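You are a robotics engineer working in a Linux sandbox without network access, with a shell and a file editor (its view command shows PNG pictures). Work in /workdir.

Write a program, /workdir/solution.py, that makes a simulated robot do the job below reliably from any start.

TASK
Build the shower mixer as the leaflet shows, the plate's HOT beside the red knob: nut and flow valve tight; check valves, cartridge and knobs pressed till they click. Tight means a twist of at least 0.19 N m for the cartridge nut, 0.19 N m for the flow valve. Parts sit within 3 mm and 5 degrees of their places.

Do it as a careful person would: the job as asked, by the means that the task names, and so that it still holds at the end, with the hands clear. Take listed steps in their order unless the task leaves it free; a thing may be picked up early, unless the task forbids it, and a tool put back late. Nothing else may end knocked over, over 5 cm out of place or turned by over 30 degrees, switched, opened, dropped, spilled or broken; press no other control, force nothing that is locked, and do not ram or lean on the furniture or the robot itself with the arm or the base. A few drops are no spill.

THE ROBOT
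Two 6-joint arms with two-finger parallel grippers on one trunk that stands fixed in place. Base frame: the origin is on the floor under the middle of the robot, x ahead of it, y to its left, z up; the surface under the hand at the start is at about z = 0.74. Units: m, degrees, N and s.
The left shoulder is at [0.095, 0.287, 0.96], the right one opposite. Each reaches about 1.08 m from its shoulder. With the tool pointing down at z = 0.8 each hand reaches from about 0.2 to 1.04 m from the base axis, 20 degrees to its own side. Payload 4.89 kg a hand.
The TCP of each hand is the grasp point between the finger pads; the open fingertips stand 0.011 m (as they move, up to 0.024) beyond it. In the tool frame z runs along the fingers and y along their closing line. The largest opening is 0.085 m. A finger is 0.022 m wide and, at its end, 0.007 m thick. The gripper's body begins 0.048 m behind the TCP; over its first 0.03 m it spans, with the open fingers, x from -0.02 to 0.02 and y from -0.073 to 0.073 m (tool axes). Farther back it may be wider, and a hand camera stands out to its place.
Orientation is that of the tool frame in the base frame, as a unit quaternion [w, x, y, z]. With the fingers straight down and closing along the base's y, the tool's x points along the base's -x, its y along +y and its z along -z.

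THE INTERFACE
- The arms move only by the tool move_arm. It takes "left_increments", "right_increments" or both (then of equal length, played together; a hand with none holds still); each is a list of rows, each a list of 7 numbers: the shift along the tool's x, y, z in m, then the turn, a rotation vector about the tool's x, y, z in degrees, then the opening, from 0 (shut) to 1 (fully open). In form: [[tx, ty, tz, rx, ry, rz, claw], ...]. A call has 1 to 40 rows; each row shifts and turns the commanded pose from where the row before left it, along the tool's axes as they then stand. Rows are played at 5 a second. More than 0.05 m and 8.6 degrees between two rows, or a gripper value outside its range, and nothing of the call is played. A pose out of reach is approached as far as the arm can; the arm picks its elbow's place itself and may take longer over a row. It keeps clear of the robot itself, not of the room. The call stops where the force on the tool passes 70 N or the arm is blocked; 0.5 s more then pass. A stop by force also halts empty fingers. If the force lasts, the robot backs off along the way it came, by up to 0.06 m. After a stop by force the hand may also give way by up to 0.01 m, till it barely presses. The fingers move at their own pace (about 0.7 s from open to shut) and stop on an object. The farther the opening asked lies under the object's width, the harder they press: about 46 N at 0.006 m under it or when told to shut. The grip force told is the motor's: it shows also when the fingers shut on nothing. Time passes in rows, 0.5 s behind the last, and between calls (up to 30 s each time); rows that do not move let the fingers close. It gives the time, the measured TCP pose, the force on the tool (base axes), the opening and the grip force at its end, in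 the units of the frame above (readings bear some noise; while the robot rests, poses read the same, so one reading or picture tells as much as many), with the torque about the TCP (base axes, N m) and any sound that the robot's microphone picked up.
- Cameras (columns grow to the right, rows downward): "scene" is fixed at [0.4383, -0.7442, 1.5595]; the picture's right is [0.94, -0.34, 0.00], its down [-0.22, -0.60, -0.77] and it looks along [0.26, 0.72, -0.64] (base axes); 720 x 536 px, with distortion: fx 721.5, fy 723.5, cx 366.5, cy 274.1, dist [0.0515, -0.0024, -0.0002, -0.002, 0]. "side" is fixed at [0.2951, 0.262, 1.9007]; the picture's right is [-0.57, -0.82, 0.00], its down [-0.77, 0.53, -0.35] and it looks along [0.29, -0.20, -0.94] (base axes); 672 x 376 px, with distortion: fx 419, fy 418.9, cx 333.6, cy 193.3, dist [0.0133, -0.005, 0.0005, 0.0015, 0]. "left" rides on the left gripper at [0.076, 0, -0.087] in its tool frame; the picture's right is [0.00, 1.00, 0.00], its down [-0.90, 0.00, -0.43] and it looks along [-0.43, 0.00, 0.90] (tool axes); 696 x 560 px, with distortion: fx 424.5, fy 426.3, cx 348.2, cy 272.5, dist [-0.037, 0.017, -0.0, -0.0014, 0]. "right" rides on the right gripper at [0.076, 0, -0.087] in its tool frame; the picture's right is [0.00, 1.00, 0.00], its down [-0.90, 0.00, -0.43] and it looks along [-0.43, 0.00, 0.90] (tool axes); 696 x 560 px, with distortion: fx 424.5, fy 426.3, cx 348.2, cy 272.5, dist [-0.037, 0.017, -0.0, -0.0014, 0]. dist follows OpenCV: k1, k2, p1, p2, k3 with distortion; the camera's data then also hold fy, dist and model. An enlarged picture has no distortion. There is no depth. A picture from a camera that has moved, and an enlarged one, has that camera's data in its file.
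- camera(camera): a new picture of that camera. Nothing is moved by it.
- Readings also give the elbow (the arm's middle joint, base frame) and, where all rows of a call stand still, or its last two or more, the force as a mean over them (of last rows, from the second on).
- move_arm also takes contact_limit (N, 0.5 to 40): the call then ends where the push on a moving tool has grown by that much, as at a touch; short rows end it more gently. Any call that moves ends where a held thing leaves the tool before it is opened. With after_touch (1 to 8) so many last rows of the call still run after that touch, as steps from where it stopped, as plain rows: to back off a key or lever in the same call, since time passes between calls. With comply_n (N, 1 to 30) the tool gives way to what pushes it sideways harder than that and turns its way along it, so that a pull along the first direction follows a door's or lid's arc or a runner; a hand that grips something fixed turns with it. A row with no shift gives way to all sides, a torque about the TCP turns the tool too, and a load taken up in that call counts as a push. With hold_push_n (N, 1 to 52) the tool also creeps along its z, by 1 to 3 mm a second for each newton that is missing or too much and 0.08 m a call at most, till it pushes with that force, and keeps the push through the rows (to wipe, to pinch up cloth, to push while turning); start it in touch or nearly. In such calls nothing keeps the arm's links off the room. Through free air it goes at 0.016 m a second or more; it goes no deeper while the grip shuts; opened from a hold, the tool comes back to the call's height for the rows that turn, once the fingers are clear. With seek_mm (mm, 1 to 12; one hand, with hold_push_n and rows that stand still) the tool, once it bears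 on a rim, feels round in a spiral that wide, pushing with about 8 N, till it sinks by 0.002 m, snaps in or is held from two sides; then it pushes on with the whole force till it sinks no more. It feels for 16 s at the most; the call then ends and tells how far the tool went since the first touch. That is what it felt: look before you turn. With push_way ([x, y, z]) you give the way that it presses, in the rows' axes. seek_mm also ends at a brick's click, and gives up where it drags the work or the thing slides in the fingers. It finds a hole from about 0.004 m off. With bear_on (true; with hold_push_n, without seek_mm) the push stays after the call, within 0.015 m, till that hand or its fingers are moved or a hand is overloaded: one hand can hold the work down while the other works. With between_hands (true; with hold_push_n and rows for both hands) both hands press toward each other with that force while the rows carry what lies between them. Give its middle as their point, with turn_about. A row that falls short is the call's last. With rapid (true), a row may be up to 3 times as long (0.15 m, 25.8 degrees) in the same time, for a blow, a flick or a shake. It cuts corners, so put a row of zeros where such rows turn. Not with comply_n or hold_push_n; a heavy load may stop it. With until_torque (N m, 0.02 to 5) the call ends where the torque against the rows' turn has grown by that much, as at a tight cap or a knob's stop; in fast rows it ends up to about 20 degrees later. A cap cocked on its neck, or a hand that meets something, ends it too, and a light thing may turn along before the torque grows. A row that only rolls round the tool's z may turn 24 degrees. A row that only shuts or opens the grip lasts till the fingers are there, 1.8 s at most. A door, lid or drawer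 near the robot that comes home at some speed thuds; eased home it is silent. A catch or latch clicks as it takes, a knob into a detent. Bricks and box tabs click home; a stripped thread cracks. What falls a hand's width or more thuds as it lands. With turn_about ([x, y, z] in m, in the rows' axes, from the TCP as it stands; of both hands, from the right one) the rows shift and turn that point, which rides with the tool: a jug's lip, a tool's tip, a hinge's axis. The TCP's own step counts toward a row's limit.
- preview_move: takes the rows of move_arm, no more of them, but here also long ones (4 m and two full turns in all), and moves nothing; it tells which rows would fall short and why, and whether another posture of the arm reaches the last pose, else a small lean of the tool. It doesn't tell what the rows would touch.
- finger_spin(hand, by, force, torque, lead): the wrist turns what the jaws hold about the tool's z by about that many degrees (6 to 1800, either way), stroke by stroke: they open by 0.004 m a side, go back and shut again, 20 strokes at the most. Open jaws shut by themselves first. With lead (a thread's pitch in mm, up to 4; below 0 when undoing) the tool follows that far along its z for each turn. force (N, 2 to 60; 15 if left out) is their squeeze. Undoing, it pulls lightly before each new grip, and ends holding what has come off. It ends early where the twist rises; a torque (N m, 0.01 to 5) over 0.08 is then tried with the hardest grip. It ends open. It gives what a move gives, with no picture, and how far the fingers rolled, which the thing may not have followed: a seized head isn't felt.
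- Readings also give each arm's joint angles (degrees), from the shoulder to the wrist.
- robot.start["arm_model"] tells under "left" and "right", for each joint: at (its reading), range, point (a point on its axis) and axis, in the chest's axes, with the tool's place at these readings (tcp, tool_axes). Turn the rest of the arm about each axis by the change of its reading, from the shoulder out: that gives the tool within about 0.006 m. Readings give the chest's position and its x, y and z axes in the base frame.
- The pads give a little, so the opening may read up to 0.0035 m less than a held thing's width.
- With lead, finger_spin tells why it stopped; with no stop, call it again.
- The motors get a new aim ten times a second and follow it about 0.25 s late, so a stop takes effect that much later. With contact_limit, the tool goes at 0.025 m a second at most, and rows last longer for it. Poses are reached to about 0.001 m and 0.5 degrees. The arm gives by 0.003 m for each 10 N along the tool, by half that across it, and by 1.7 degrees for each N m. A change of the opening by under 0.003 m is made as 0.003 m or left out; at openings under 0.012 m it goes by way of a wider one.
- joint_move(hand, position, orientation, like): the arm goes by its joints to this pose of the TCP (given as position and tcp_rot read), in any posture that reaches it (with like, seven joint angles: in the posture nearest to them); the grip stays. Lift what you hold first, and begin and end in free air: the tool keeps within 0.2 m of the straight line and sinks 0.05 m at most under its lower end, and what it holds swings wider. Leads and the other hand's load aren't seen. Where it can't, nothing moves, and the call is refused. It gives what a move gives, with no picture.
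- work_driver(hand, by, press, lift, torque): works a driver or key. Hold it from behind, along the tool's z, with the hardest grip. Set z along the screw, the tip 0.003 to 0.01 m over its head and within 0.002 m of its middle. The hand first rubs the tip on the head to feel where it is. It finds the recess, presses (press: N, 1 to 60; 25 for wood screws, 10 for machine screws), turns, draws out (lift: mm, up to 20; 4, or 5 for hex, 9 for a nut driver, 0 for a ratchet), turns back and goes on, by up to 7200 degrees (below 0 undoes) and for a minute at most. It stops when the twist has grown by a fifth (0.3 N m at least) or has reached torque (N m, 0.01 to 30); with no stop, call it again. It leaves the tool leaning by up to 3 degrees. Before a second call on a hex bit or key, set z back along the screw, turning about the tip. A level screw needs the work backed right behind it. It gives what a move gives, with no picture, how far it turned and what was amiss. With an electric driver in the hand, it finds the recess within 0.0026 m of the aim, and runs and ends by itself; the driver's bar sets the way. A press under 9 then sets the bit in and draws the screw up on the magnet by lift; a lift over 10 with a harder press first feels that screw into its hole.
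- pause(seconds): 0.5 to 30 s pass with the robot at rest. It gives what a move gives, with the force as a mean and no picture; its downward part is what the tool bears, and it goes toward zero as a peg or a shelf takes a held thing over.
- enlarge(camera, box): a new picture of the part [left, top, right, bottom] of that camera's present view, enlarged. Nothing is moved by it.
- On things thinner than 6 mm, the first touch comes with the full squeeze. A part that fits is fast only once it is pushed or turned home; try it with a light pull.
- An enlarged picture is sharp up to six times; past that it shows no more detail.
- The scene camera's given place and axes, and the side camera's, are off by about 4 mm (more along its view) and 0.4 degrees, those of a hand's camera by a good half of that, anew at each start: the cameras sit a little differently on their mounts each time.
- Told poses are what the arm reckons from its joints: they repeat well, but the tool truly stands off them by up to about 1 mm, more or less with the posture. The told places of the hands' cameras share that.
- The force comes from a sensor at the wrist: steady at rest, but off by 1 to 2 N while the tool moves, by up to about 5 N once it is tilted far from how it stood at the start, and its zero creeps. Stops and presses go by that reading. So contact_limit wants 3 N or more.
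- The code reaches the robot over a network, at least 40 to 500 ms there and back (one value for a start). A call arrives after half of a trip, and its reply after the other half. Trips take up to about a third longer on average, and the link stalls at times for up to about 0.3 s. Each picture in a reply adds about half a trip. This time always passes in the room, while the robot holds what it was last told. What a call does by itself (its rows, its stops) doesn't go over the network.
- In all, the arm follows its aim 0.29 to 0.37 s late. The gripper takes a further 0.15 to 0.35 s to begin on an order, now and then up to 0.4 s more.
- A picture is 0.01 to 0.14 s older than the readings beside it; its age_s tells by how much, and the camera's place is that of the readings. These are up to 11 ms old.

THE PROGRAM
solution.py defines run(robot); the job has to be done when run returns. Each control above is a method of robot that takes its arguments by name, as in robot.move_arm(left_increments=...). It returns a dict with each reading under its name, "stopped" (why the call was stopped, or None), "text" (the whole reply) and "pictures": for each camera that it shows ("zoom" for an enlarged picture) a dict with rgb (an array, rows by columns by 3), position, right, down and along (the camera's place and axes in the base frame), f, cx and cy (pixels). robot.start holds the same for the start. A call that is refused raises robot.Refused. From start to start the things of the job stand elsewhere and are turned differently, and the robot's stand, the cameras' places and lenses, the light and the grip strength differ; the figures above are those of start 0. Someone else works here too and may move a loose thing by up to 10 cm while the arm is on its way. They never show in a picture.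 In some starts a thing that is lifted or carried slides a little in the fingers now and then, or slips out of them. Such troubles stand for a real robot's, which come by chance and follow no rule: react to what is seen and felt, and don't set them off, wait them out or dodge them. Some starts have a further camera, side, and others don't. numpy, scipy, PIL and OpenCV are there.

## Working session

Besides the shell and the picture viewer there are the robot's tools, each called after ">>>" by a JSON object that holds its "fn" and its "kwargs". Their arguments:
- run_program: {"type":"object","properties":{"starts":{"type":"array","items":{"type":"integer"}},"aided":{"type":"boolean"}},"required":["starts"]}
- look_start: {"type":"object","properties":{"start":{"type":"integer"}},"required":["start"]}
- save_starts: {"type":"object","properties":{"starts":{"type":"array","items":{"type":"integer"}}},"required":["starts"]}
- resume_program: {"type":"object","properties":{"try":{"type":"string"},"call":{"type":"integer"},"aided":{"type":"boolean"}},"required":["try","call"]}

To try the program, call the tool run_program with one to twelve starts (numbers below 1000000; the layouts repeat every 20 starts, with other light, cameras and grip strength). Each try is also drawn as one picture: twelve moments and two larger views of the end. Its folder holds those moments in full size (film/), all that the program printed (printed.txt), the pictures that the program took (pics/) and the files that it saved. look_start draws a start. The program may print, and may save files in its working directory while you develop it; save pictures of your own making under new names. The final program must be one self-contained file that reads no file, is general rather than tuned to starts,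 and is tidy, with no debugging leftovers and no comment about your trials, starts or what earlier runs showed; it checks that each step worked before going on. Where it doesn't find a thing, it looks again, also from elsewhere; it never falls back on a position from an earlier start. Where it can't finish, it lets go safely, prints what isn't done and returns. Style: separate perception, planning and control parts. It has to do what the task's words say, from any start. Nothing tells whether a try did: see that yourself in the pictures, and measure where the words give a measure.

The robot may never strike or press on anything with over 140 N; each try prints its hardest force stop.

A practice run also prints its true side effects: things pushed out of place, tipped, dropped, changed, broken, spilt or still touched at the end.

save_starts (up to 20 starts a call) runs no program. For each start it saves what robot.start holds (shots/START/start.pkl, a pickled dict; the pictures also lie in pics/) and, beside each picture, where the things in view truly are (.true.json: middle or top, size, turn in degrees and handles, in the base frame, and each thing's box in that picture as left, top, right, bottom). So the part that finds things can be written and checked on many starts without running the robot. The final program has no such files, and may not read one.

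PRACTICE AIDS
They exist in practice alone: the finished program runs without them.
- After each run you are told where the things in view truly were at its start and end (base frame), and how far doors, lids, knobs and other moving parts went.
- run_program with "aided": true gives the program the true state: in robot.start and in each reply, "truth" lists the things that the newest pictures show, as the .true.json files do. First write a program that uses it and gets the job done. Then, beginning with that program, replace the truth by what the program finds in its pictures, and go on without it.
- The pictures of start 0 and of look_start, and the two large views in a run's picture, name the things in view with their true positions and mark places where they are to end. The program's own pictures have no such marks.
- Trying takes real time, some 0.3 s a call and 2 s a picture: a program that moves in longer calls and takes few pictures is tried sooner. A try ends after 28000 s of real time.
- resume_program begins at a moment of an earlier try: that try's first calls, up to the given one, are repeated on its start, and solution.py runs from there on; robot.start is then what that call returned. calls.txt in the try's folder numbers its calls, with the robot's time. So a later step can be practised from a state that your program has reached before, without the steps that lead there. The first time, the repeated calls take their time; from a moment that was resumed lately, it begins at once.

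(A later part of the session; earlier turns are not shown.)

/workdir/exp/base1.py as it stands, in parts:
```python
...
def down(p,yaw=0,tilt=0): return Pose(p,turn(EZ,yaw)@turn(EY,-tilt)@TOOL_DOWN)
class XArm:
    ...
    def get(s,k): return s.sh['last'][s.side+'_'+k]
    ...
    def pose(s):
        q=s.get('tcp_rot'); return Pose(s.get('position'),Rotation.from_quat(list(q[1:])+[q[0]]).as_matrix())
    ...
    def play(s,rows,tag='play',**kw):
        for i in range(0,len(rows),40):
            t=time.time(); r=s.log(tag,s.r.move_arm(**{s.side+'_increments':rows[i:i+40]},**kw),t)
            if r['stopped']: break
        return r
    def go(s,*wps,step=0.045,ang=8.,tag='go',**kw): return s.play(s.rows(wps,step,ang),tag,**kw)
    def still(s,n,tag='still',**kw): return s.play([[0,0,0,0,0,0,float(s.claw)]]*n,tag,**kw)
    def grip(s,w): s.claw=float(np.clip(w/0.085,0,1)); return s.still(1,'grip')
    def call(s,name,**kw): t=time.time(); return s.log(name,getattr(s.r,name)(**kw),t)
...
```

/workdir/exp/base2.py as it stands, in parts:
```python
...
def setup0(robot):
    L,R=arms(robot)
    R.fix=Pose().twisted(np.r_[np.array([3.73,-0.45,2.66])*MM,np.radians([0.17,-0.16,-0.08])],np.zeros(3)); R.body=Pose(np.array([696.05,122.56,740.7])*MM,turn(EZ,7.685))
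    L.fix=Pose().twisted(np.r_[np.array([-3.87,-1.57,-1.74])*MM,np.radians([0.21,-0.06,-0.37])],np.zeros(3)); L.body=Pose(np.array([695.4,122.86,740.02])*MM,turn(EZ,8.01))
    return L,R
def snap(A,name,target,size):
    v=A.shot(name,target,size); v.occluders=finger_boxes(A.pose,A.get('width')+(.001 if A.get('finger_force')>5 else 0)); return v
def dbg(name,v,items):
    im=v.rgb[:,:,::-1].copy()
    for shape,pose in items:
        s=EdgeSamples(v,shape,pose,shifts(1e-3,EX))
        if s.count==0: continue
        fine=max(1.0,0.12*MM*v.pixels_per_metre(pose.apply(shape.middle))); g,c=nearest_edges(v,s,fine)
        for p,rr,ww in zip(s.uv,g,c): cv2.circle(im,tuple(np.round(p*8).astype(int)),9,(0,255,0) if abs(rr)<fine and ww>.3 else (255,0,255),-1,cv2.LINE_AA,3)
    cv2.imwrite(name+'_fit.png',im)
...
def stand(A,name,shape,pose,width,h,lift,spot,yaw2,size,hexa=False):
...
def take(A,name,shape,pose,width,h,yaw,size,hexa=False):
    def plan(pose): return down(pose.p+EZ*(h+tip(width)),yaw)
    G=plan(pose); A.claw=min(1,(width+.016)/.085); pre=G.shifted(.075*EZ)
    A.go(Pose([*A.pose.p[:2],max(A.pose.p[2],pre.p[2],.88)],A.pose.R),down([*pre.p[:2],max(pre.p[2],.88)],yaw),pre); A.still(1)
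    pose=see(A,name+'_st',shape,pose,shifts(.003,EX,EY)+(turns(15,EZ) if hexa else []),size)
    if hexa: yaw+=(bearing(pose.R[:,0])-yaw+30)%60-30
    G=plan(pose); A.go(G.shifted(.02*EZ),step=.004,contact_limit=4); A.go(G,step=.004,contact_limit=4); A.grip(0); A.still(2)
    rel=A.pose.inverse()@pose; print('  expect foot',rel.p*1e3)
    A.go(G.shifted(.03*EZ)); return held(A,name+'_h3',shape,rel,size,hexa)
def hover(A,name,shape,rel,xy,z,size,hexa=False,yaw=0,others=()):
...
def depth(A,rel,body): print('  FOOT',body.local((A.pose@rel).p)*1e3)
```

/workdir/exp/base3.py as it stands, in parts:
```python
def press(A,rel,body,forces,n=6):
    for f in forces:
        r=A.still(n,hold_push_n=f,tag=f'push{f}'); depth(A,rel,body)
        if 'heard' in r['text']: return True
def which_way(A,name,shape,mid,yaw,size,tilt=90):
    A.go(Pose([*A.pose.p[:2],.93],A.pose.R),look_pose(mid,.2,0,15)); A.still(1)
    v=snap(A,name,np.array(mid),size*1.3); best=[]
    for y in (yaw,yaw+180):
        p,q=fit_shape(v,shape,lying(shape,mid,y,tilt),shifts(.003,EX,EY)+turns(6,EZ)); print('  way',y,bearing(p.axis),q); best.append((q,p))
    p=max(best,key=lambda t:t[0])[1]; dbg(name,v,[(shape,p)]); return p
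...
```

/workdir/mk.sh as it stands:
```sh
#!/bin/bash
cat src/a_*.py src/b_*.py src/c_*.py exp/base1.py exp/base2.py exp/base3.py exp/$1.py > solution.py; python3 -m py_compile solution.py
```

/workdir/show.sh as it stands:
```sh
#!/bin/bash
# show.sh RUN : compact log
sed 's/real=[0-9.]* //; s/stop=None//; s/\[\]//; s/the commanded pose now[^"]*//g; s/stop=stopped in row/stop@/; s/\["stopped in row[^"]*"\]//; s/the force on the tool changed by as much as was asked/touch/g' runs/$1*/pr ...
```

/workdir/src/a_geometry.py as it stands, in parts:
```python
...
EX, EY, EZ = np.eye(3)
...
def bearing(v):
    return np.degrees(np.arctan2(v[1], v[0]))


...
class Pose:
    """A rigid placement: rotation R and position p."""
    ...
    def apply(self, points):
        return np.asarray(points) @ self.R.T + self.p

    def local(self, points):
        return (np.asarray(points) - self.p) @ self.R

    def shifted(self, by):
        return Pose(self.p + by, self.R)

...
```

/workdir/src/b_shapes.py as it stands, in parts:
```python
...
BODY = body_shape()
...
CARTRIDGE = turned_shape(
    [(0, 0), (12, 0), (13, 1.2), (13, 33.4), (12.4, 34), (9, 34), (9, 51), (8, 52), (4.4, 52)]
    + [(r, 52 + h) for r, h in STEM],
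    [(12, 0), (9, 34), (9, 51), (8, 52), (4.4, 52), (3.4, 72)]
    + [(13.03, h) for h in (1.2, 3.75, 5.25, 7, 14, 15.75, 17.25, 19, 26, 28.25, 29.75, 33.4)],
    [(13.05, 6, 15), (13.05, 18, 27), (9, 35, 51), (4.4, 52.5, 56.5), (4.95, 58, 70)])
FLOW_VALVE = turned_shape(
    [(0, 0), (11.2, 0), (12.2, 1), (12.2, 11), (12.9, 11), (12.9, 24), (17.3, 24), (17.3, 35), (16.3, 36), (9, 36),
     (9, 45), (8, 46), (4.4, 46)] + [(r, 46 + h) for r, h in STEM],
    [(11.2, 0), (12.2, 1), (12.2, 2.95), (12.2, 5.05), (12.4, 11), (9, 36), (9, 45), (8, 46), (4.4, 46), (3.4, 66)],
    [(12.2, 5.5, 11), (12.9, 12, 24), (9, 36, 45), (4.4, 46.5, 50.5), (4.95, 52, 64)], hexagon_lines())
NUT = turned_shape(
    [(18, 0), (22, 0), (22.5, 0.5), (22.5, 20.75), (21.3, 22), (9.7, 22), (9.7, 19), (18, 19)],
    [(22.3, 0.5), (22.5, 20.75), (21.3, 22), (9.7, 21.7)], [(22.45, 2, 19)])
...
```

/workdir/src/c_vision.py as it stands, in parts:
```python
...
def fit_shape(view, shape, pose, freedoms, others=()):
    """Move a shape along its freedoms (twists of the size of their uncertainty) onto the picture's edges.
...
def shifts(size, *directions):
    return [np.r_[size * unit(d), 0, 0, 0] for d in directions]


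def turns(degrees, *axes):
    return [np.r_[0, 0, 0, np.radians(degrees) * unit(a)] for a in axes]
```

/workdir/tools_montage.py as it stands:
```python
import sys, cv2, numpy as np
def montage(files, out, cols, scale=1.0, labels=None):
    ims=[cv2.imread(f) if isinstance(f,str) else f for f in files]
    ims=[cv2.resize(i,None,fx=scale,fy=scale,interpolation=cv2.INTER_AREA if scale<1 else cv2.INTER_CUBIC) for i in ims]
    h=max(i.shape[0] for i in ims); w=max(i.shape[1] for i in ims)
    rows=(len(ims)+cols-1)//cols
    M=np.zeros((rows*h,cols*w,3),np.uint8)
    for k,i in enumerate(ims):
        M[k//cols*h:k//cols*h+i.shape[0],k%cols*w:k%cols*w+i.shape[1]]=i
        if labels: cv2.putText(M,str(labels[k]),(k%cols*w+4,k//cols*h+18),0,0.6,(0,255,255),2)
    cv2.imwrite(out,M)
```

```bash
cd /workdir && ./show.sh 007 200 | head -24; cat > exp/e7.py <<'EOF'
def run(robot):
    L,R=setup0(robot)
    R.go(R.pose.shifted(.05*EZ),down([0.45,-0.5,1.05]))
    L.go(down([.408,.338,.95]))
    p=Pose([.408,.338,.74])
    rel=take(L,'nut',NUT,p,.045,.004,8,.07)
    cart=L.body@Pose([0,.048,.04])
    rel,body=hover(L,'nut',NUT,rel,(0,48),112,.08,others=[(CARTRIDGE,cart)])
    L.go(L.pose.shifted(-.06*EZ),step=.002,contact_limit=4,tag='insert'); depth(L,rel,body)
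    press(L,rel,body,(6,))
    r=L.call('finger_spin',hand='left',by=1500,force=20,torque=.3,lead=1.6); depth(L,rel,body)
    v=snap(L,f'nut_s',body.apply([0,.048,.07]),.08)
    p,q=fit_shape(v,NUT,L.pose@rel,shifts(.002,EZ)+shifts(.0005,EX,EY),[(CARTRIDGE,cart)]); dbg(f'nut_s',v,[(NUT,p)]); print('  NUT',body.local(p.p)*1e3,q)
    L.grip(0); L.still(3)
    for k in range(3): L.play([[0,0,0,0,0,1,0]]*3+[[0,0,0,0,0,0,0]]*2,until_torque=.25)
    L.grip(.06)
    L.go(L.pose.shifted(.1*EZ),down([0.45,0.55,1.05]))
    R.go(down([.642,-.044,.95]))
    p=which_way(R,'flow_way',FLOW_VALVE,[.642,-.044,.759],130,.09,80)
    p=stand(R,'flow',FLOW_VALVE,p,.0346,.030,.004,[.55,-.2],-40,.09,True)
    rel=take(R,'flow',FLOW_VALVE,p,.0346,.026,8,.08,True)
    rel,body=hover(R,'flow',FLOW_VALVE,rel,(0,-48),70,.08,True)
    R.go(R.pose.shifted(-.03*EZ),step=.0015,contact_limit=4,tag='insert'); depth(R,rel,body)
    press(R,rel,body,(6,))
    for k in range(6):
        r=R.call('finger_spin',hand='right',by=360,force=20,torque=.3,lead=1.5); depth(R,rel,body)
        v=snap(R,f'flow_s{k}',body.apply([0,-.048,.08]),.08)
        p,q=fit_shape(v,FLOW_VALVE,R.pose@rel,shifts(.002,EZ)+shifts(.0005,EX,EY)+turns(15,EZ),[(BODY,body)]); dbg(f'flow_s{k}',v,[(FLOW_VALVE,p)]); print('  FLOW',body.local(p.p)*1e3,bearing(p.R[:,0]),q)
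        if r['stopped']: break
EOF
./mk.sh e7
```

```text
go right t=209.8 p=[ 449.6 -500.2 1050. ] F=[0.4, 0.7, 0.7] T=[-0.1, 0.06, -0.01] w=39.1 g=0.1  
go left t=212.1 p=[407.6 337.4 950. ] F=[0.6, -0.3, 0.5] T=[0.03, 0.08, 0.0] w=85.3 g=0.1  
go left t=214.2 p=[408.7 337.9 841.5] F=[-0.2, 0.1, 0.7] T=[0.01, 0.0, -0.01] w=61.2 g=0.1  
still left t=215.2 p=[408.7 338.2 841.4] F=[-0.1, -0.3, 0.1] T=[0.05, 0.01, 0.0] w=61.2 g=0.2  
  SEE nut_st mid [408.05 337.94 751.  ] axis [ 0.   0.  57.3] yaw 0.0 moved [ 0.05 -0.06  0.  ] q 0.63
go left t=219.5 p=[408.1 338.1 784.9] F=[0.1, -0.2, 0.6] T=[0.04, 0.01, 0.01] w=61.2 g=0.1  
go left t=221.3 p=[407.1 337.8 766.1] F=[0.1, -0.2, 0.9] T=[0.03, 0.04, 0.02] w=61.2 g=0.1  
grip left t=223.7 p=[407.1 337.7 766.2] F=[0.2, -0.2, 0.9] T=[0.01, 0.0, 0.03] w=44.5 g=44.8  
still left t=225.0 p=[407.1 337.7 766.2] F=[-0.2, -0.3, 0.7] T=[0.04, 0.0, 0.01] w=44.5 g=45.1  
  expect foot [-0.88  0.22 26.2 ]
go left t=226.0 p=[408.2 337.9 796.2] F=[-0.1, 0.0, -1.0] T=[-0.02, -0.03, 0.01] w=44.5 g=45.5  
  SEE nut_h3 mid [409.   338.18 780.33] axis [ 0.43 -0.23 57.3 ] yaw -0.5 moved [ 0.   -0.01 -0.66] q 0.72
  HELD foot [-0.91  0.21 26.86] axis [ -0.05  -0.27 -57.3 ]
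go left t=229.8 p=[687.6 169.1 887.2] F=[0.0, 0.1, -0.6] T=[-0.02, 0.01, -0.02] w=44.5 g=45.2  
still left t=230.9 p=[687.4 169.4 887.3] F=[-0.1, -0.1, -0.6] T=[-0.01, 0.0, -0.03] w=44.5 g=44.9  
  SEE nut_h4 mid [688.76 169.35 871.32] axis [-0.26 -0.31 57.3 ] yaw -0.5 moved [ 0.4  -0.31 -0.12] q 0.74
  HELD foot [-1.29 -0.13 26.98] axis [  0.08  -0.4  -57.3 ]
  SEE nut_body mid [695.89 122.62 784.54] axis [ 0.   0.  57.3] yaw 8.0 moved [ 0.49 -0.24 -0.48] q 0.78
exact left t=233.1 p=[687.7 170.3 880.2] F=[-0.2, -0.4, -0.5] T=[0.05, -0.01, -0.01] w=44.5 g=45.5  
exact left t=234.2 p=[687.8 170.5 880.3] F=[-0.1, -0.3, -0.6] T=[0.05, 0.0, -0.01] w=44.5 g=45.7  
exact left t=235.3 p=[687.8 170.5 880.4] F=[0.1, -0.1, -0.6] T=[0.02, 0.02, -0.01] w=44.5 g=45.5  
  foot in body [ -0.13  48.2  113.88]
insert left t=241.8 p=[688.2 170.2 827.2] F=[0.4, 0.1, 0.9] T=[0.15, 0.06, 0.01] w=44.5 g=45.5 stop@ 29 (left hand): touch; "stopped in row 29 (left hand): touch; "]
  FOOT [ 0.28 47.9  60.68]
```

>>> {"fn": "resume_program", "kwargs": {"try": "006_start0", "call": 168}}

```text
start 0: the program ran to its end; ended at 473 s after 73 calls; force stops 0; side effects: none; picture: runs/008_start0/film.png
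truly, at the start (base frame, m): trim sleeve middle [0.782, 0.252, 0.769], turned -114.0 degrees; trim sleeve middle [0.657, 0.442, 0.769], turned -180.0 degrees; cover plate middle [0.829, -0.212, 0.747], turned -132.0 degrees; red check valve middle [0.591, 0.142, 0.747], turned -107.0 degrees; blue check valve middle [0.651, -0.146, 0.747], turned -56.0 degrees; thermostat cartridge middle [0.496, 0.061, 0.753], turned 178.0 degrees; cartridge nut middle [0.408, 0.338, 0.751], turned 2.0 degrees; flow valve middle [0.642, -0.044, 0.759], turned -140.0 degrees; temperature knob middle [0.762, 0.339, 0.757], turned 78.0 degrees; flow knob middle [0.767, -0.024, 0.757], turned 172.0 degrees
truly, at the end (base frame, m): trim sleeve middle [0.782, 0.252, 0.769], turned -114.0 degrees; trim sleeve middle [0.657, 0.442, 0.769], turned -180.0 degrees; cover plate middle [0.829, -0.212, 0.747], turned -132.0 degrees; red check valve middle [0.712, 0.125, 0.792], turned 153.0 degrees; blue check valve middle [0.678, 0.12, 0.792], turned -128.0 degrees; thermostat cartridge middle [0.689, 0.17, 0.816], turned 128.0 degrees; cartridge nut middle [0.689, 0.17, 0.808], turned 0.0 degrees; flow valve middle [0.632, -0.003, 0.759], turned -103.0 degrees; temperature knob middle [0.762, 0.339, 0.757], turned 78.0 degrees; flow knob middle [0.767, -0.024, 0.757], turned 172.0 degrees; leaflet middle [0.96, 0.146, 0.873], turned -82.0 degrees
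773.  ] axis [ 0.  -0.  57.3] yaw 103.5 moved [-1.22  0.3   0.  ] q 0.01
go right t=446.2 real=3.6 p=[ 549.4 -199.7  808.5] F=[0.2, -0.2, 0.8] T=[0.04, 0.02, 0.0] w=49.3 g=0.1 stop=None []
go right t=448.1 real=1.9 p=[ 548.2 -199.1  788.8] F=[0.8, -0.1, 0.8] T=[0.0, 0.11, 0.0] w=49.3 g=0.0 stop=None []
grip right t=450.0 real=1.8 p=[ 548.2 -199.1  788.8] F=[1.1, 0.2, 1.1] T=[-0.03, 0.14, 0.01] w=0.0 g=36.1 stop=None []
still right t=451.3 real=1.4 p=[ 548.2 -199.1  788.8] F=[1.3, 0.3, 0.9] T=[-0.04, 0.18, 0.01] w=0.0 g=35.6 stop=None []
  expect foot [-0.5  -0.08 48.8 ]
go right t=452.5 real=1.6 p=[ 548.3 -199.6  819.3] F=[0.3, 0.6, 0.6] T=[-0.09, 0.05, -0.01] w=0.0 g=35.5 stop=None []
  SEE flow_h3 mid [ 550.29 -199.58  804.34] axis [ 0.69 -0.62 57.29] yaw 103.7 moved [1.55 0.34 0.84] q 0.03
  HELD foot [-1.4   0.91 47.96] axis [ -0.86  -0.51 -57.29]
go right t=456.0 real=3.7 p=[701.   73.5 867.8] F=[0.6, 0.2, 1.2] T=[-0.04, 0.08, 0.0] w=0.0 g=35.2 stop=None []
still right t=457.1 real=1.1 p=[701.   73.7 867.9] F=[0.2, 0.4, 1.5] T=[-0.05, 0.03, 0.0] w=0.0 g=36.0 stop=None []
  SEE flow_h4 mid [698.12  74.01 850.92] axis [ 5.31 -0.84 57.05] yaw 129.2 moved [-4.95 -0.47 -2.05] q 0.21
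  HELD foot [ 6.66  1.9  49.72] axis [ -6.16  -1.92 -56.94]
  SEE flow_body mid [695.88 122.5  785.4 ] axis [ 0.   0.  57.3] yaw 7.7 moved [-0.17 -0.06 -0.3 ] q 0.74
exact right t=459.3 real=1.5 p=[703.5  74.9 862.9] F=[0.4, 0.0, 0.6] T=[0.0, 0.06, 0.0] w=0.0 g=36.0 stop=None []
exact right t=460.4 real=1.1 p=[704.4  74.6 861.8] F=[0.4, 0.2, 0.2] T=[-0.05, 0.07, 0.0] w=0.0 g=36.4 stop=None []
exact right t=461.4 real=1.1 p=[703.   75.  862.8] F=[0.2, 0.6, 0.0] T=[-0.1, 0.04, -0.02] w=0.0 g=35.7 stop=None []
exact right t=462.5 real=1.3 p=[703.1  75.  863. ] F=[0.4, 0.2, 0.1] T=[-0.04, 0.05, 0.0] w=0.0 g=35.8 stop=None []
  foot in body [ -0.55 -47.89  72.43]
insert right t=467.6 real=5.8 p=[702.6  75.3 833.1] F=[1.1, 0.3, 0.9] T=[-0.05, 0.17, 0.0] w=0.0 g=36.6 stop=None []
  FOOT [ -1.01 -47.53  42.53]
push6 right t=469.7 real=2.6 p=[702.6  75.4 832.8] F=[-0.6, -0.9, 6.3] T=[-0.03, 0.11, -0.01] w=0.0 g=35.8 stop=None []
  FOOT [ -0.79 -47.34  42.22]
finger_spin right t=472.1 real=2.7 p=[702.5  75.3 832.7] F=[0.6, 0.1, 0.9] T=[-0.04, 0.13, 0.0] w=0.0 g=35.7 stop=the jaws are shut, and hold nothing ['fingers rolled: 0.0', 'strokes: 0', 'stopped: the jaws are shut, and hold nothing']
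  FOOT [ -1.11 -47.51  42.13]
  FLOW [ -1.16 -47.94  36.72] 135.59215657718065 0.2557290512629509
```

```bash
cd /workdir && ./show.sh 008 250 | grep -v '^exact\|^still' | sed -n 14,62p; grep -n "" runs/008_start0/calls.txt | sed -n 185,215p | tr '\n' ';'; python3 -c "
from tools_montage import montage
import glob,os
fs=['runs/008_start0/'+n+'_fit.png' for n in 'nut_st nut_h4 nut_s flow_way flow_lie flow_h1 flow_h2 flow_st'.split()]
montage(fs,'tmp/m.png',4,0.6,[os.path.basename(f) for f in fs])"
```

```text
  HELD foot [-0.56 -0.35 26.36] axis [  0.47   0.27 -57.3 ]
  SEE nut_body mid [695.97 122.58 784.58] axis [ 0.   0.  57.3] yaw 8.0 moved [ 0.57 -0.28 -0.44] q 0.78
  foot in body [  0.08  48.35 114.46]
insert left t=312.5 p=[689.6 170.7 837. ] F=[1.2, -0.1, -1.1] T=[-0.02, -0.01, 0.02] w=44.9 g=45.0 stop@ 24 (left hand): touch; "stopped in row 24 (left hand): touch; "]
  FOOT [ 0.63 48.37 71.06]
push6 left t=314.5 p=[689.3 170.5 831.5] F=[2.3, -0.8, 0.8] T=[0.03, -0.05, 0.01] w=44.9 g=45.6  
  FOOT [ 0.36 48.21 65.56]
finger_spin left t=384.2 p=[688.  169.9 826.5] F=[-0.2, 0.2, 0.4] T=[-0.01, -0.02, 0.0] w=66.6 g=0.0  ['fingers rolled: 1070.0', 'strokes: 7']
  FOOT [-1.66 48.16 60.56]
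  NUT [-0.76 48.43 56.91] 0.774470356391662
grip left t=387.1 p=[688.  169.9 826.5] F=[-0.1, -0.1, 0.3] T=[0.01, -0.01, 0.02] w=44.5 g=45.5  
play left t=390.4 p=[688.  169.9 826.5] F=[-0.1, -0.2, 0.2] T=[0.03, -0.01, 0.03] w=44.5 g=45.3  
play left t=392.3 p=[688.  170.  826.5] F=[-0.3, -0.2, 0.2] T=[0.04, -0.06, 0.04] w=44.5 g=45.3  
play left t=394.2 p=[688.  170.  826.5] F=[0.0, -0.1, 0.4] T=[0.03, 0.0, 0.02] w=44.5 g=45.3  
grip left t=395.9 p=[688.  170.  826.5] F=[-0.1, -0.3, 0.5] T=[0.04, -0.02, -0.01] w=60.9 g=0.1  
go left t=401.7 p=[ 450.8  549.2 1051.6] F=[0.0, -0.3, -0.2] T=[0.03, -0.02, -0.01] w=60.9 g=0.1  
go right t=405.9 p=[642.9 -45.7 950.2] F=[0.3, 1.0, 0.7] T=[-0.15, 0.04, 0.0] w=34.3 g=0.0  
go right t=408.3 p=[648.9 -42.4 852.7] F=[0.2, 0.0, 1.2] T=[0.0, -0.01, 0.0] w=34.3 g=0.1  
  way 130 129.9689990166255 0.733477259330454
  way 310 -49.78289100458356 0.17892856207741936
go right t=415.3 p=[603.5   3.1 812.5] F=[-0.7, 3.6, -0.3] T=[-0.33, -0.08, -0.18] w=48.3 g=0.0  
  SEE flow_lie mid [642.53 -43.52 759.  ] axis [-36.32  43.19   9.95] yaw 129.3 moved [-0.42  0.33  0.  ] q 0.58
go right t=421.3 p=[638.  -38.  767.2] F=[-0.7, 3.4, -1.4] T=[-0.42, -0.15, -0.19] w=48.3 g=0.0  
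grip right t=423.5 p=[637.7 -37.7 767.2] F=[-0.7, 4.0, -1.2] T=[-0.44, -0.15, -0.22] w=40.1 g=45.5  
go right t=425.8 p=[637.6 -38.2 796.7] F=[-0.7, 2.7, -3.1] T=[-0.36, -0.17, -0.12] w=40.1 g=45.9  
  SEE flow_h1 mid [642.28 -43.92 788.17] axis [-36.05  43.2   10.85] yaw 130.2 moved [-0.01  0.12 -0.26] q 0.76
  HELD foot [14.36 -0.07 39.95] axis [-27.99   0.17 -50.  ]
go right t=428.1 p=[627.4 -56.1 857.9] F=[0.1, 3.9, -1.5] T=[-0.47, -0.08, -0.24] w=10.9 g=1.7 stop@ 5 (right hand): the held thing left the tool; the commanded pose is now the measured one ['heard: thud', 'stopped in row 5 (right hand): the held thi
  SEE flow_h2 mid [631.65 -60.32 849.16] axis [-24.55  50.31  12.22] yaw 71.6 moved [-0.4   1.35 -0.09] q 0.10
  HELD foot [13.87  0.67 38.68] axis [-28.95  -1.42 -49.43]
go right t=431.6 p=[ 551.1 -207.4  789. ] F=[0.9, 0.7, 0.0] T=[-0.08, 0.11, 0.08] w=0.0 g=36.7  
setdown right t=434.1 p=[ 551.3 -207.   777.6] F=[1.5, 1.1, 1.0] T=[-0.18, 0.15, 0.12] w=0.0 g=36.8  
  foot [ 549.86 -199.72  737.18]
grip right t=435.8 p=[ 551.4 -207.   777.8] F=[1.2, 1.1, 0.5] T=[-0.16, 0.12, 0.1] w=49.3 g=0.2  
go right t=437.1 p=[ 556.8 -237.3  839.2] F=[0.2, 0.9, -0.1] T=[-0.08, 0.04, 0.02] w=49.3 g=0.1  
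go right t=440.9 p=[ 549.9 -199.9  864.3] F=[0.5, 0.4, 1.0] T=[-0.05, 0.06, 0.0] w=49.3 g=0.1  
  SEE flow_st mid [ 548.64 -199.42  773.  ] axis [ 0.  -0.  57.3] yaw 103.5 moved [-1.22  0.3   0.  ] q 0.01
go right t=446.2 p=[ 549.4 -199.7  808.5] F=[0.2, -0.2, 0.8] T=[0.04, 0.02, 0.0] w=49.3 g=0.1  
go right t=448.1 p=[ 548.2 -199.1  788.8] F=[0.8, -0.1, 0.8] T=[0.0, 0.11, 0.0] w=49.3 g=0.0  
grip right t=450.0 p=[ 548.2 -199.1  788.8] F=[1.1, 0.2, 1.1] T=[-0.03, 0.14, 0.01] w=0.0 g=36.1  
  expect foot [-0.5  -0.08 48.8 ]
go right t=452.5 p=[ 548.3 -199.6  819.3] F=[0.3, 0.6, 0.6] T=[-0.09, 0.05, -0.01] w=0.0 g=35.5  
  SEE flow_h3 mid [ 550.29 -199.58  804.34] axis [ 0.69 -0.62 57.29] yaw 103.7 moved [1.55 0.34 0.84] q 0.03
  HELD foot [-1.4   0.91 47.96] axis [ -0.86  -0.51 -57.29]
go right t=456.0 p=[701.   73.5 867.8] F=[0.6, 0.2, 1.2] T=[-0.04, 0.08, 0.0] w=0.0 g=35.2  
  SEE flow_h4 mid [698.12  74.01 850.92] axis [ 5.31 -0.84 57.05] yaw 129.2 moved [-4.95 -0.47 -2.05] q 0.21
  HELD foot [ 6.66  1.9  49.72] axis [ -6.16  -1.92 -56.94]
  SEE flow_body mid [695.88 122.5  785.4 ] axis [ 0.   0.  57.3] yaw 7.7 moved [-0.17 -0.06 -0.3 ] q 0.74
  foot in body [ -0.55 -47.89  72.43]
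185:185 302.3 s enlarge;186:186 303.7 s move_arm;187:187 304.8 s move_arm;188:188 305.9 s move_arm;189:189 307.0 s move_arm;190:190 312.5 s move_arm;191:191 314.5 s move_arm;192:192 384.2 s finger_spin;193:193 384.4 s enlarge;194:194 387.1 s move_arm;195:195 388.5 s move_arm;196:196 390.4 s move_arm;197:197 392.3 s move_arm;198:198 394.2 s move_arm;199:199 395.9 s move_arm;200:200 401.7 s move_arm;201:201 405.9 s move_arm;202:202 408.3 s move_arm;203:203 409.4 s move_arm;204:204 409.6 s enlarge;205:205 415.3 s move_arm;206:206 416.4 s move_arm;207:207 416.6 s enlarge;208:208 418.2 s move_arm;209:209 419.3 s move_arm;210:210 421.3 s move_arm;211:211 423.5 s move_arm;212:212 424.8 s move_arm;213:213 425.8 s move_arm;214:214 426.0 s enlarge;215:215 428.1 s move_arm;
```

View /workdir/tmp/m.png

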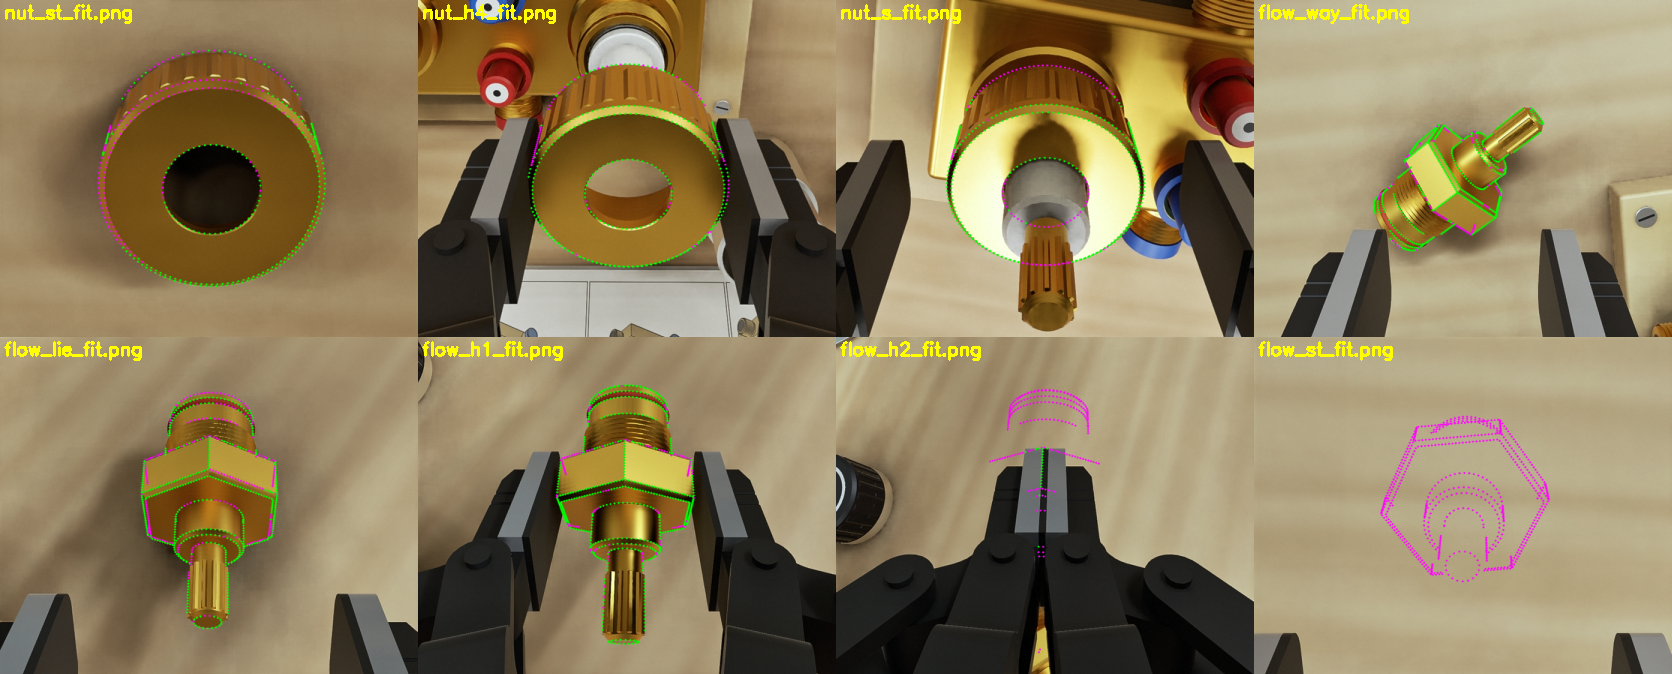

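```bash
cd /workdir && sed -i 's/if hexa: yaw+=(bearing(pose.R\[:,0\])-yaw+30)%60-30/if hexa: yaw+=(bearing(pose.R[:,0])+30-yaw+30)%60-30/' exp/base2.py && cat > exp/e8.py <<'EOF'
def run(robot):
    L,R=setup0(robot)
    r=L.call('finger_spin',hand='left',by=720,force=20,torque=.3,lead=1.6)
    L.grip(0); L.still(3)
    for k in range(2): L.play([[0,0,0,0,0,1,0]]*3+[[0,0,0,0,0,0,0]]*2,until_torque=.25)
    L.grip(.06)
    L.go(L.pose.shifted(.1*EZ),down([0.45,0.55,1.05]))
    R.go(down([.642,-.044,.95]))
    p=which_way(R,'flow_way',FLOW_VALVE,[.642,-.044,.759],130,.09,80)
    p=stand(R,'flow',FLOW_VALVE,p,.040,.030,.004,[.55,-.2],-40,.09,True)
    rel=take(R,'flow',FLOW_VALVE,p,.0346,.026,8,.08,True)
    if R.get('width')<.02: return
    rel,body=hover(R,'flow',FLOW_VALVE,rel,(0,-48),70,.08,True)
    R.go(R.pose.shifted(-.03*EZ),step=.0015,contact_limit=4,tag='insert'); depth(R,rel,body)
    press(R,rel,body,(6,))
    for k in range(6):
        r=R.call('finger_spin',hand='right',by=360,force=20,torque=.3,lead=1.5); depth(R,rel,body)
        v=snap(R,f'flow_s{k}',body.apply([0,-.048,.08]),.08)
        p,q=fit_shape(v,FLOW_VALVE,R.pose@rel,shifts(.002,EZ)+shifts(.0005,EX,EY)+turns(15,EZ),[(BODY,body)]); dbg(f'flow_s{k}',v,[(FLOW_VALVE,p)]); print('  FLOW',body.local(p.p)*1e3,bearing(p.R[:,0]),q)
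        if r['stopped']: break
EOF
./mk.sh e8
```

```text
(no output)
```

>>> {"fn": "resume_program", "kwargs": {"try": "008_start0", "call": 193}}

```text
start 0: the program ran to its end; ended at 599 s after 56 calls; force stops 0; side effects: none; picture: runs/009_start0/film.png
truly, at the start (base frame, m): trim sleeve middle [0.782, 0.252, 0.769], turned -114.0 degrees; trim sleeve middle [0.657, 0.442, 0.769], turned -180.0 degrees; cover plate middle [0.829, -0.212, 0.747], turned -132.0 degrees; red check valve middle [0.591, 0.142, 0.747], turned -107.0 degrees; blue check valve middle [0.651, -0.146, 0.747], turned -56.0 degrees; thermostat cartridge middle [0.496, 0.061, 0.753], turned 178.0 degrees; cartridge nut middle [0.408, 0.338, 0.751], turned 2.0 degrees; flow valve middle [0.642, -0.044, 0.759], turned -140.0 degrees; temperature knob middle [0.762, 0.339, 0.757], turned 78.0 degrees; flow knob middle [0.767, -0.024, 0.757], turned 172.0 degrees
truly, at the end (base frame, m): trim sleeve middle [0.782, 0.252, 0.769], turned -114.0 degrees; trim sleeve middle [0.657, 0.442, 0.769], turned -180.0 degrees; cover plate middle [0.829, -0.212, 0.747], turned -132.0 degrees; red check valve middle [0.712, 0.125, 0.792], turned 153.0 degrees; blue check valve middle [0.678, 0.12, 0.792], turned -128.0 degrees; thermostat cartridge middle [0.689, 0.17, 0.816], turned 128.0 degrees; cartridge nut middle [0.689, 0.17, 0.807], turned -170.0 degrees; flow valve middle [0.702, 0.075, 0.819], turned 71.0 degrees; temperature knob middle [0.762, 0.339, 0.757], turned 78.0 degrees; flow knob middle [0.767, -0.024, 0.757], turned 172.0 degrees; leaflet middle [0.96, 0.146, 0.873], turned -82.0 degrees
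9 p=[701.2  74.8 867. ] F=[0.6, 0.1, -0.3] T=[-0.02, 0.08, 0.01] w=34.3 g=45.9 stop=None []
still right t=481.7 real=1.2 p=[701.1  75.  866.8] F=[0.6, 0.3, -0.5] T=[-0.05, 0.09, 0.01] w=34.3 g=46.2 stop=None []
  SEE flow_h4 mid [700.74  75.55 851.28] axis [-0.07  0.18 57.3 ] yaw -21.9 moved [ 0.19 -0.08 -0.06] q 0.74
  HELD foot [ 0.27  0.2  48.52] axis [  0.02   0.53 -57.3 ]
  SEE flow_body mid [696.07 122.45 785.59] axis [ 0.   0.  57.3] yaw 7.7 moved [ 0.02 -0.11 -0.11] q 0.72
exact right t=483.9 real=1.6 p=[703.2  74.4 861.1] F=[0.1, 0.7, -0.1] T=[-0.1, 0.01, 0.01] w=34.3 g=45.0 stop=None []
exact right t=485.0 real=1.2 p=[703.   74.3 861.6] F=[0.3, 0.6, -0.5] T=[-0.1, 0.04, 0.0] w=34.3 g=46.1 stop=None []
exact right t=486.1 real=1.6 p=[703.1  74.3 860.9] F=[0.6, 0.2, -0.6] T=[-0.02, 0.06, 0.0] w=34.3 g=46.0 stop=None []
exact right t=487.2 real=1.3 p=[702.8  74.1 861. ] F=[0.0, 0.3, -0.2] T=[-0.05, 0.0, 0.0] w=34.3 g=46.0 stop=None []
  foot in body [ -0.01 -48.03  71.89]
insert right t=491.2 real=4.7 p=[702.7  74.5 840. ] F=[0.3, 0.5, -1.2] T=[-0.04, 0.0, 0.0] w=34.3 g=45.6 stop=stopped in row 17 (right hand): the force on the tool changed by as much as was asked; the commanded pose now lies on the row's line, as far along as the tool got ["stopped in row 17 (right hand): the force on the tool changed by as much as was asked; the commanded pose now lies on the row's line, as far along as the tool got"]
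  FOOT [ -0.06 -47.62  50.89]
push6 right t=493.3 real=2.4 p=[702.7  74.5 840. ] F=[-1.4, -0.3, 4.0] T=[-0.1, 0.01, 0.0] w=34.3 g=46.0 stop=None []
  FOOT [ -0.06 -47.62  50.89]
finger_spin right t=524.8 real=31.4 p=[702.   74.3 838.9] F=[0.5, 0.7, 0.3] T=[-0.1, 0.08, 0.0] w=52.0 g=0.1 stop=None ['fingers rolled: 360.0', 'strokes: 4']
  FOOT [ -0.97 -47.62  49.79]
  FLOW [ -0.19 -47.77  49.24] -22.134434798769632 0.7207534130152143
finger_spin right t=557.5 real=32.9 p=[702.   74.5 838. ] F=[1.0, 0.3, 0.9] T=[-0.04, 0.14, 0.0] w=52.0 g=0.1 stop=None ['fingers rolled: 360.0', 'strokes: 4']
  FOOT [ -0.85 -47.53  48.89]
  FLOW [ -0.25 -47.68  47.74] -22.183407688521182 0.7316970333832741
finger_spin right t=598.4 real=40.6 p=[702.   74.1 837. ] F=[0.7, -0.3, 1.0] T=[0.03, 0.1, -0.01] w=52.0 g=0.1 stop=the twist at the wrist rose to the torque asked for ['fingers rolled: 311.0', 'strokes: 5', 'stopped: the twist at the wrist rose to the torque asked for']
  FOOT [ -0.55 -48.05  47.89]
  FLOW [  0.05 -47.96  46.19] -19.139380606232756 0.7388789288628304
```

```bash
cd /workdir && ./show.sh 009 250 | grep -v '^exact\|^still' | sed -n 1,42p; tail -2 runs/009_start0/calls.txt; python3 -c "
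from tools_montage import montage
import glob,os
fs=['runs/009_start0/'+n+'_fit.png' for n in 'flow_h1 flow_h2 flow_st flow_h3 flow_h4 flow_body flow_s0 flow_s2'.split()]
montage(fs,'tmp/m.png',4,0.55,[os.path.basename(f) for f in fs])"
```

```text
finger_spin left t=413.1 p=[688.9 170.5 825.9] F=[-0.3, 0.0, 0.3] T=[0.0, -0.03, 0.01] w=66.0 g=0.1 stop=the twist at the wrist rose to the torque asked for ['fingers rolled: 128.0', 'strokes: 3', 'stopped: the twist at the wrist rose to the torque a
grip left t=415.4 p=[688.9 170.5 826. ] F=[-0.6, 0.0, 0.6] T=[0.0, -0.08, 0.01] w=44.9 g=45.4  
play left t=418.1 p=[688.9 170.5 826. ] F=[-0.2, 0.0, 0.7] T=[0.01, -0.02, -0.16] w=44.9 g=45.4 stop@ 3 (left hand): the torque grew by the amount asked; the commanded pose is now the measured one ['stopped in row 3 (left hand): the torque grew by th
play left t=419.3 p=[688.9 170.5 826. ] F=[0.0, -0.1, 0.4] T=[0.04, -0.01, -0.32] w=44.9 g=45.4 stop@ 3 (left hand): the torque grew by the amount asked; the commanded pose is now the measured one ['stopped in row 3 (left hand): the torque grew by th
grip left t=420.8 p=[688.9 170.5 826. ] F=[0.2, 0.0, 0.3] T=[0.0, 0.06, -0.01] w=59.8 g=0.1  
go left t=424.9 p=[ 450.7  550.8 1049.6] F=[0.2, -0.4, 0.4] T=[0.05, 0.04, 0.0] w=59.8 g=0.1  
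go right t=428.3 p=[642.1 -44.  949.2] F=[0.2, 0.3, 0.6] T=[-0.04, 0.01, -0.01] w=34.3 g=0.0  
go right t=429.8 p=[649.2 -43.1 852.9] F=[0.7, 0.0, 1.4] T=[0.0, 0.03, 0.0] w=34.3 g=0.1  
  way 130 130.00417971163685 0.6955187114814498
  way 310 -52.54004665169507 0.17022950674419698
go right t=436.8 p=[604.4   2.2 812.1] F=[-0.9, 3.7, -0.9] T=[-0.4, -0.14, -0.18] w=54.4 g=0.0  
  SEE flow_lie mid [642.35 -43.59 759.  ] axis [-36.34  43.17   9.95] yaw 129.2 moved [-0.33  0.39  0.  ] q 0.57
go right t=445.1 p=[638.1 -38.2 766.1] F=[-0.9, 3.1, -1.2] T=[-0.37, -0.17, -0.13] w=54.4 g=0.0  
grip right t=447.4 p=[638.2 -38.1 766.3] F=[-1.0, 3.2, -1.1] T=[-0.39, -0.17, -0.13] w=40.1 g=45.3  
go right t=449.9 p=[637.3 -37.7 797. ] F=[0.0, 3.2, -2.6] T=[-0.35, -0.1, -0.21] w=40.1 g=45.6  
  SEE flow_h1 mid [642.46 -42.63 789.8 ] axis [-36.72  42.78  10.23] yaw 131.6 moved [0.96 0.56 0.07] q 0.76
  HELD foot [15.51 -0.99 38.68] axis [-28.53   0.39 -49.69]
go right t=456.2 p=[ 550.3 -199.9  860.1] F=[0.5, 1.6, -1.8] T=[-0.2, 0.06, -0.1] w=40.1 g=46.0  
  SEE flow_h2 mid [ 555.02 -203.71  851.55] axis [-0.21  0.85 57.29] yaw -39.4 moved [ 0.72  0.57 -0.33] q 0.76
  HELD foot [15.37 -0.02 39.14] axis [-28.29   0.26 -49.83]
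go right t=458.1 p=[ 544.6 -196.5  789.5] F=[0.4, 1.8, -1.8] T=[-0.24, 0.03, -0.11] w=40.1 g=45.5  
setdown right t=460.5 p=[ 546.  -196.3  781.9] F=[0.0, 1.6, -0.5] T=[-0.2, 0.0, -0.07] w=40.1 g=44.8 stop@ 8 (right hand): touch; "stopped in row 8 (right hand): touch; "]
  foot [ 550.68 -199.8   740.26]
grip right t=462.0 p=[ 546.  -196.3  781.9] F=[-0.2, 1.5, -0.2] T=[-0.19, -0.03, -0.06] w=54.4 g=0.0  
go right t=463.2 p=[ 522.7 -177.   844.2] F=[0.7, 1.0, -0.7] T=[-0.15, 0.05, -0.1] w=54.4 g=0.1  
go right t=465.9 p=[ 551.  -199.6  864.3] F=[0.7, 0.6, 0.6] T=[-0.09, 0.09, 0.0] w=50.3 g=0.1  
  SEE flow_st mid [ 551.21 -199.47  773.  ] axis [-0.   0.  57.3] yaw -39.4 moved [0.53 0.33 0.  ] q 0.68
go right t=471.3 p=[ 551.3 -199.4  808.6] F=[0.9, 0.3, 0.8] T=[-0.03, 0.13, 0.0] w=50.3 g=0.1  
go right t=473.1 p=[ 551.4 -199.4  789. ] F=[0.3, -0.4, 0.9] T=[0.06, 0.04, 0.01] w=50.3 g=0.1  
grip right t=474.8 p=[ 551.3 -199.4  788.9] F=[0.2, -0.3, 1.0] T=[0.02, 0.04, 0.01] w=34.3 g=45.6  
  expect foot [ 0.06 -0.38 48.9 ]
go right t=477.2 p=[ 551.1 -199.7  819. ] F=[0.6, 0.2, -1.3] T=[-0.04, 0.09, -0.01] w=34.3 g=46.0  
  SEE flow_h3 mid [ 550.72 -199.05  803.53] axis [ 0.22  0.71 57.3 ] yaw -39.4 moved [-0.25  0.85  0.43] q 0.72
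  HELD foot [ 0.46  0.26 48.46] axis [  0.01   0.61 -57.3 ]
go right t=480.7 p=[701.2  74.8 867. ] F=[0.6, 0.1, -0.3] T=[-0.02, 0.08, 0.01] w=34.3 g=45.9  
  SEE flow_h4 mid [700.74  75.55 851.28] axis [-0.07  0.18 57.3 ] yaw -21.9 moved [ 0.19 -0.08 -0.06] q 0.74
  HELD foot [ 0.27  0.2  48.52] axis [  0.02   0.53 -57.3 ]
  SEE flow_body mid [696.07 122.45 785.59] axis [ 0.   0.  57.3] yaw 7.7 moved [ 0.02 -0.11 -0.11] q 0.72
  foot in body [ -0.01 -48.03  71.89]
insert right t=491.2 p=[702.7  74.5 840. ] F=[0.3, 0.5, -1.2] T=[-0.04, 0.0, 0.0] w=34.3 g=45.6 stop@ 17 (right hand): touch; "stopped in row 17 (right hand): touch; "]
  FOOT [ -0.06 -47.62  50.89]
push6 right t=493.3 p=[702.7  74.5 840. ] F=[-1.4, -0.3, 4.0] T=[-0.1, 0.01, 0.0] w=34.3 g=46.0  
248 598.4 s finger_spin
249 598.6 s enlarge
```

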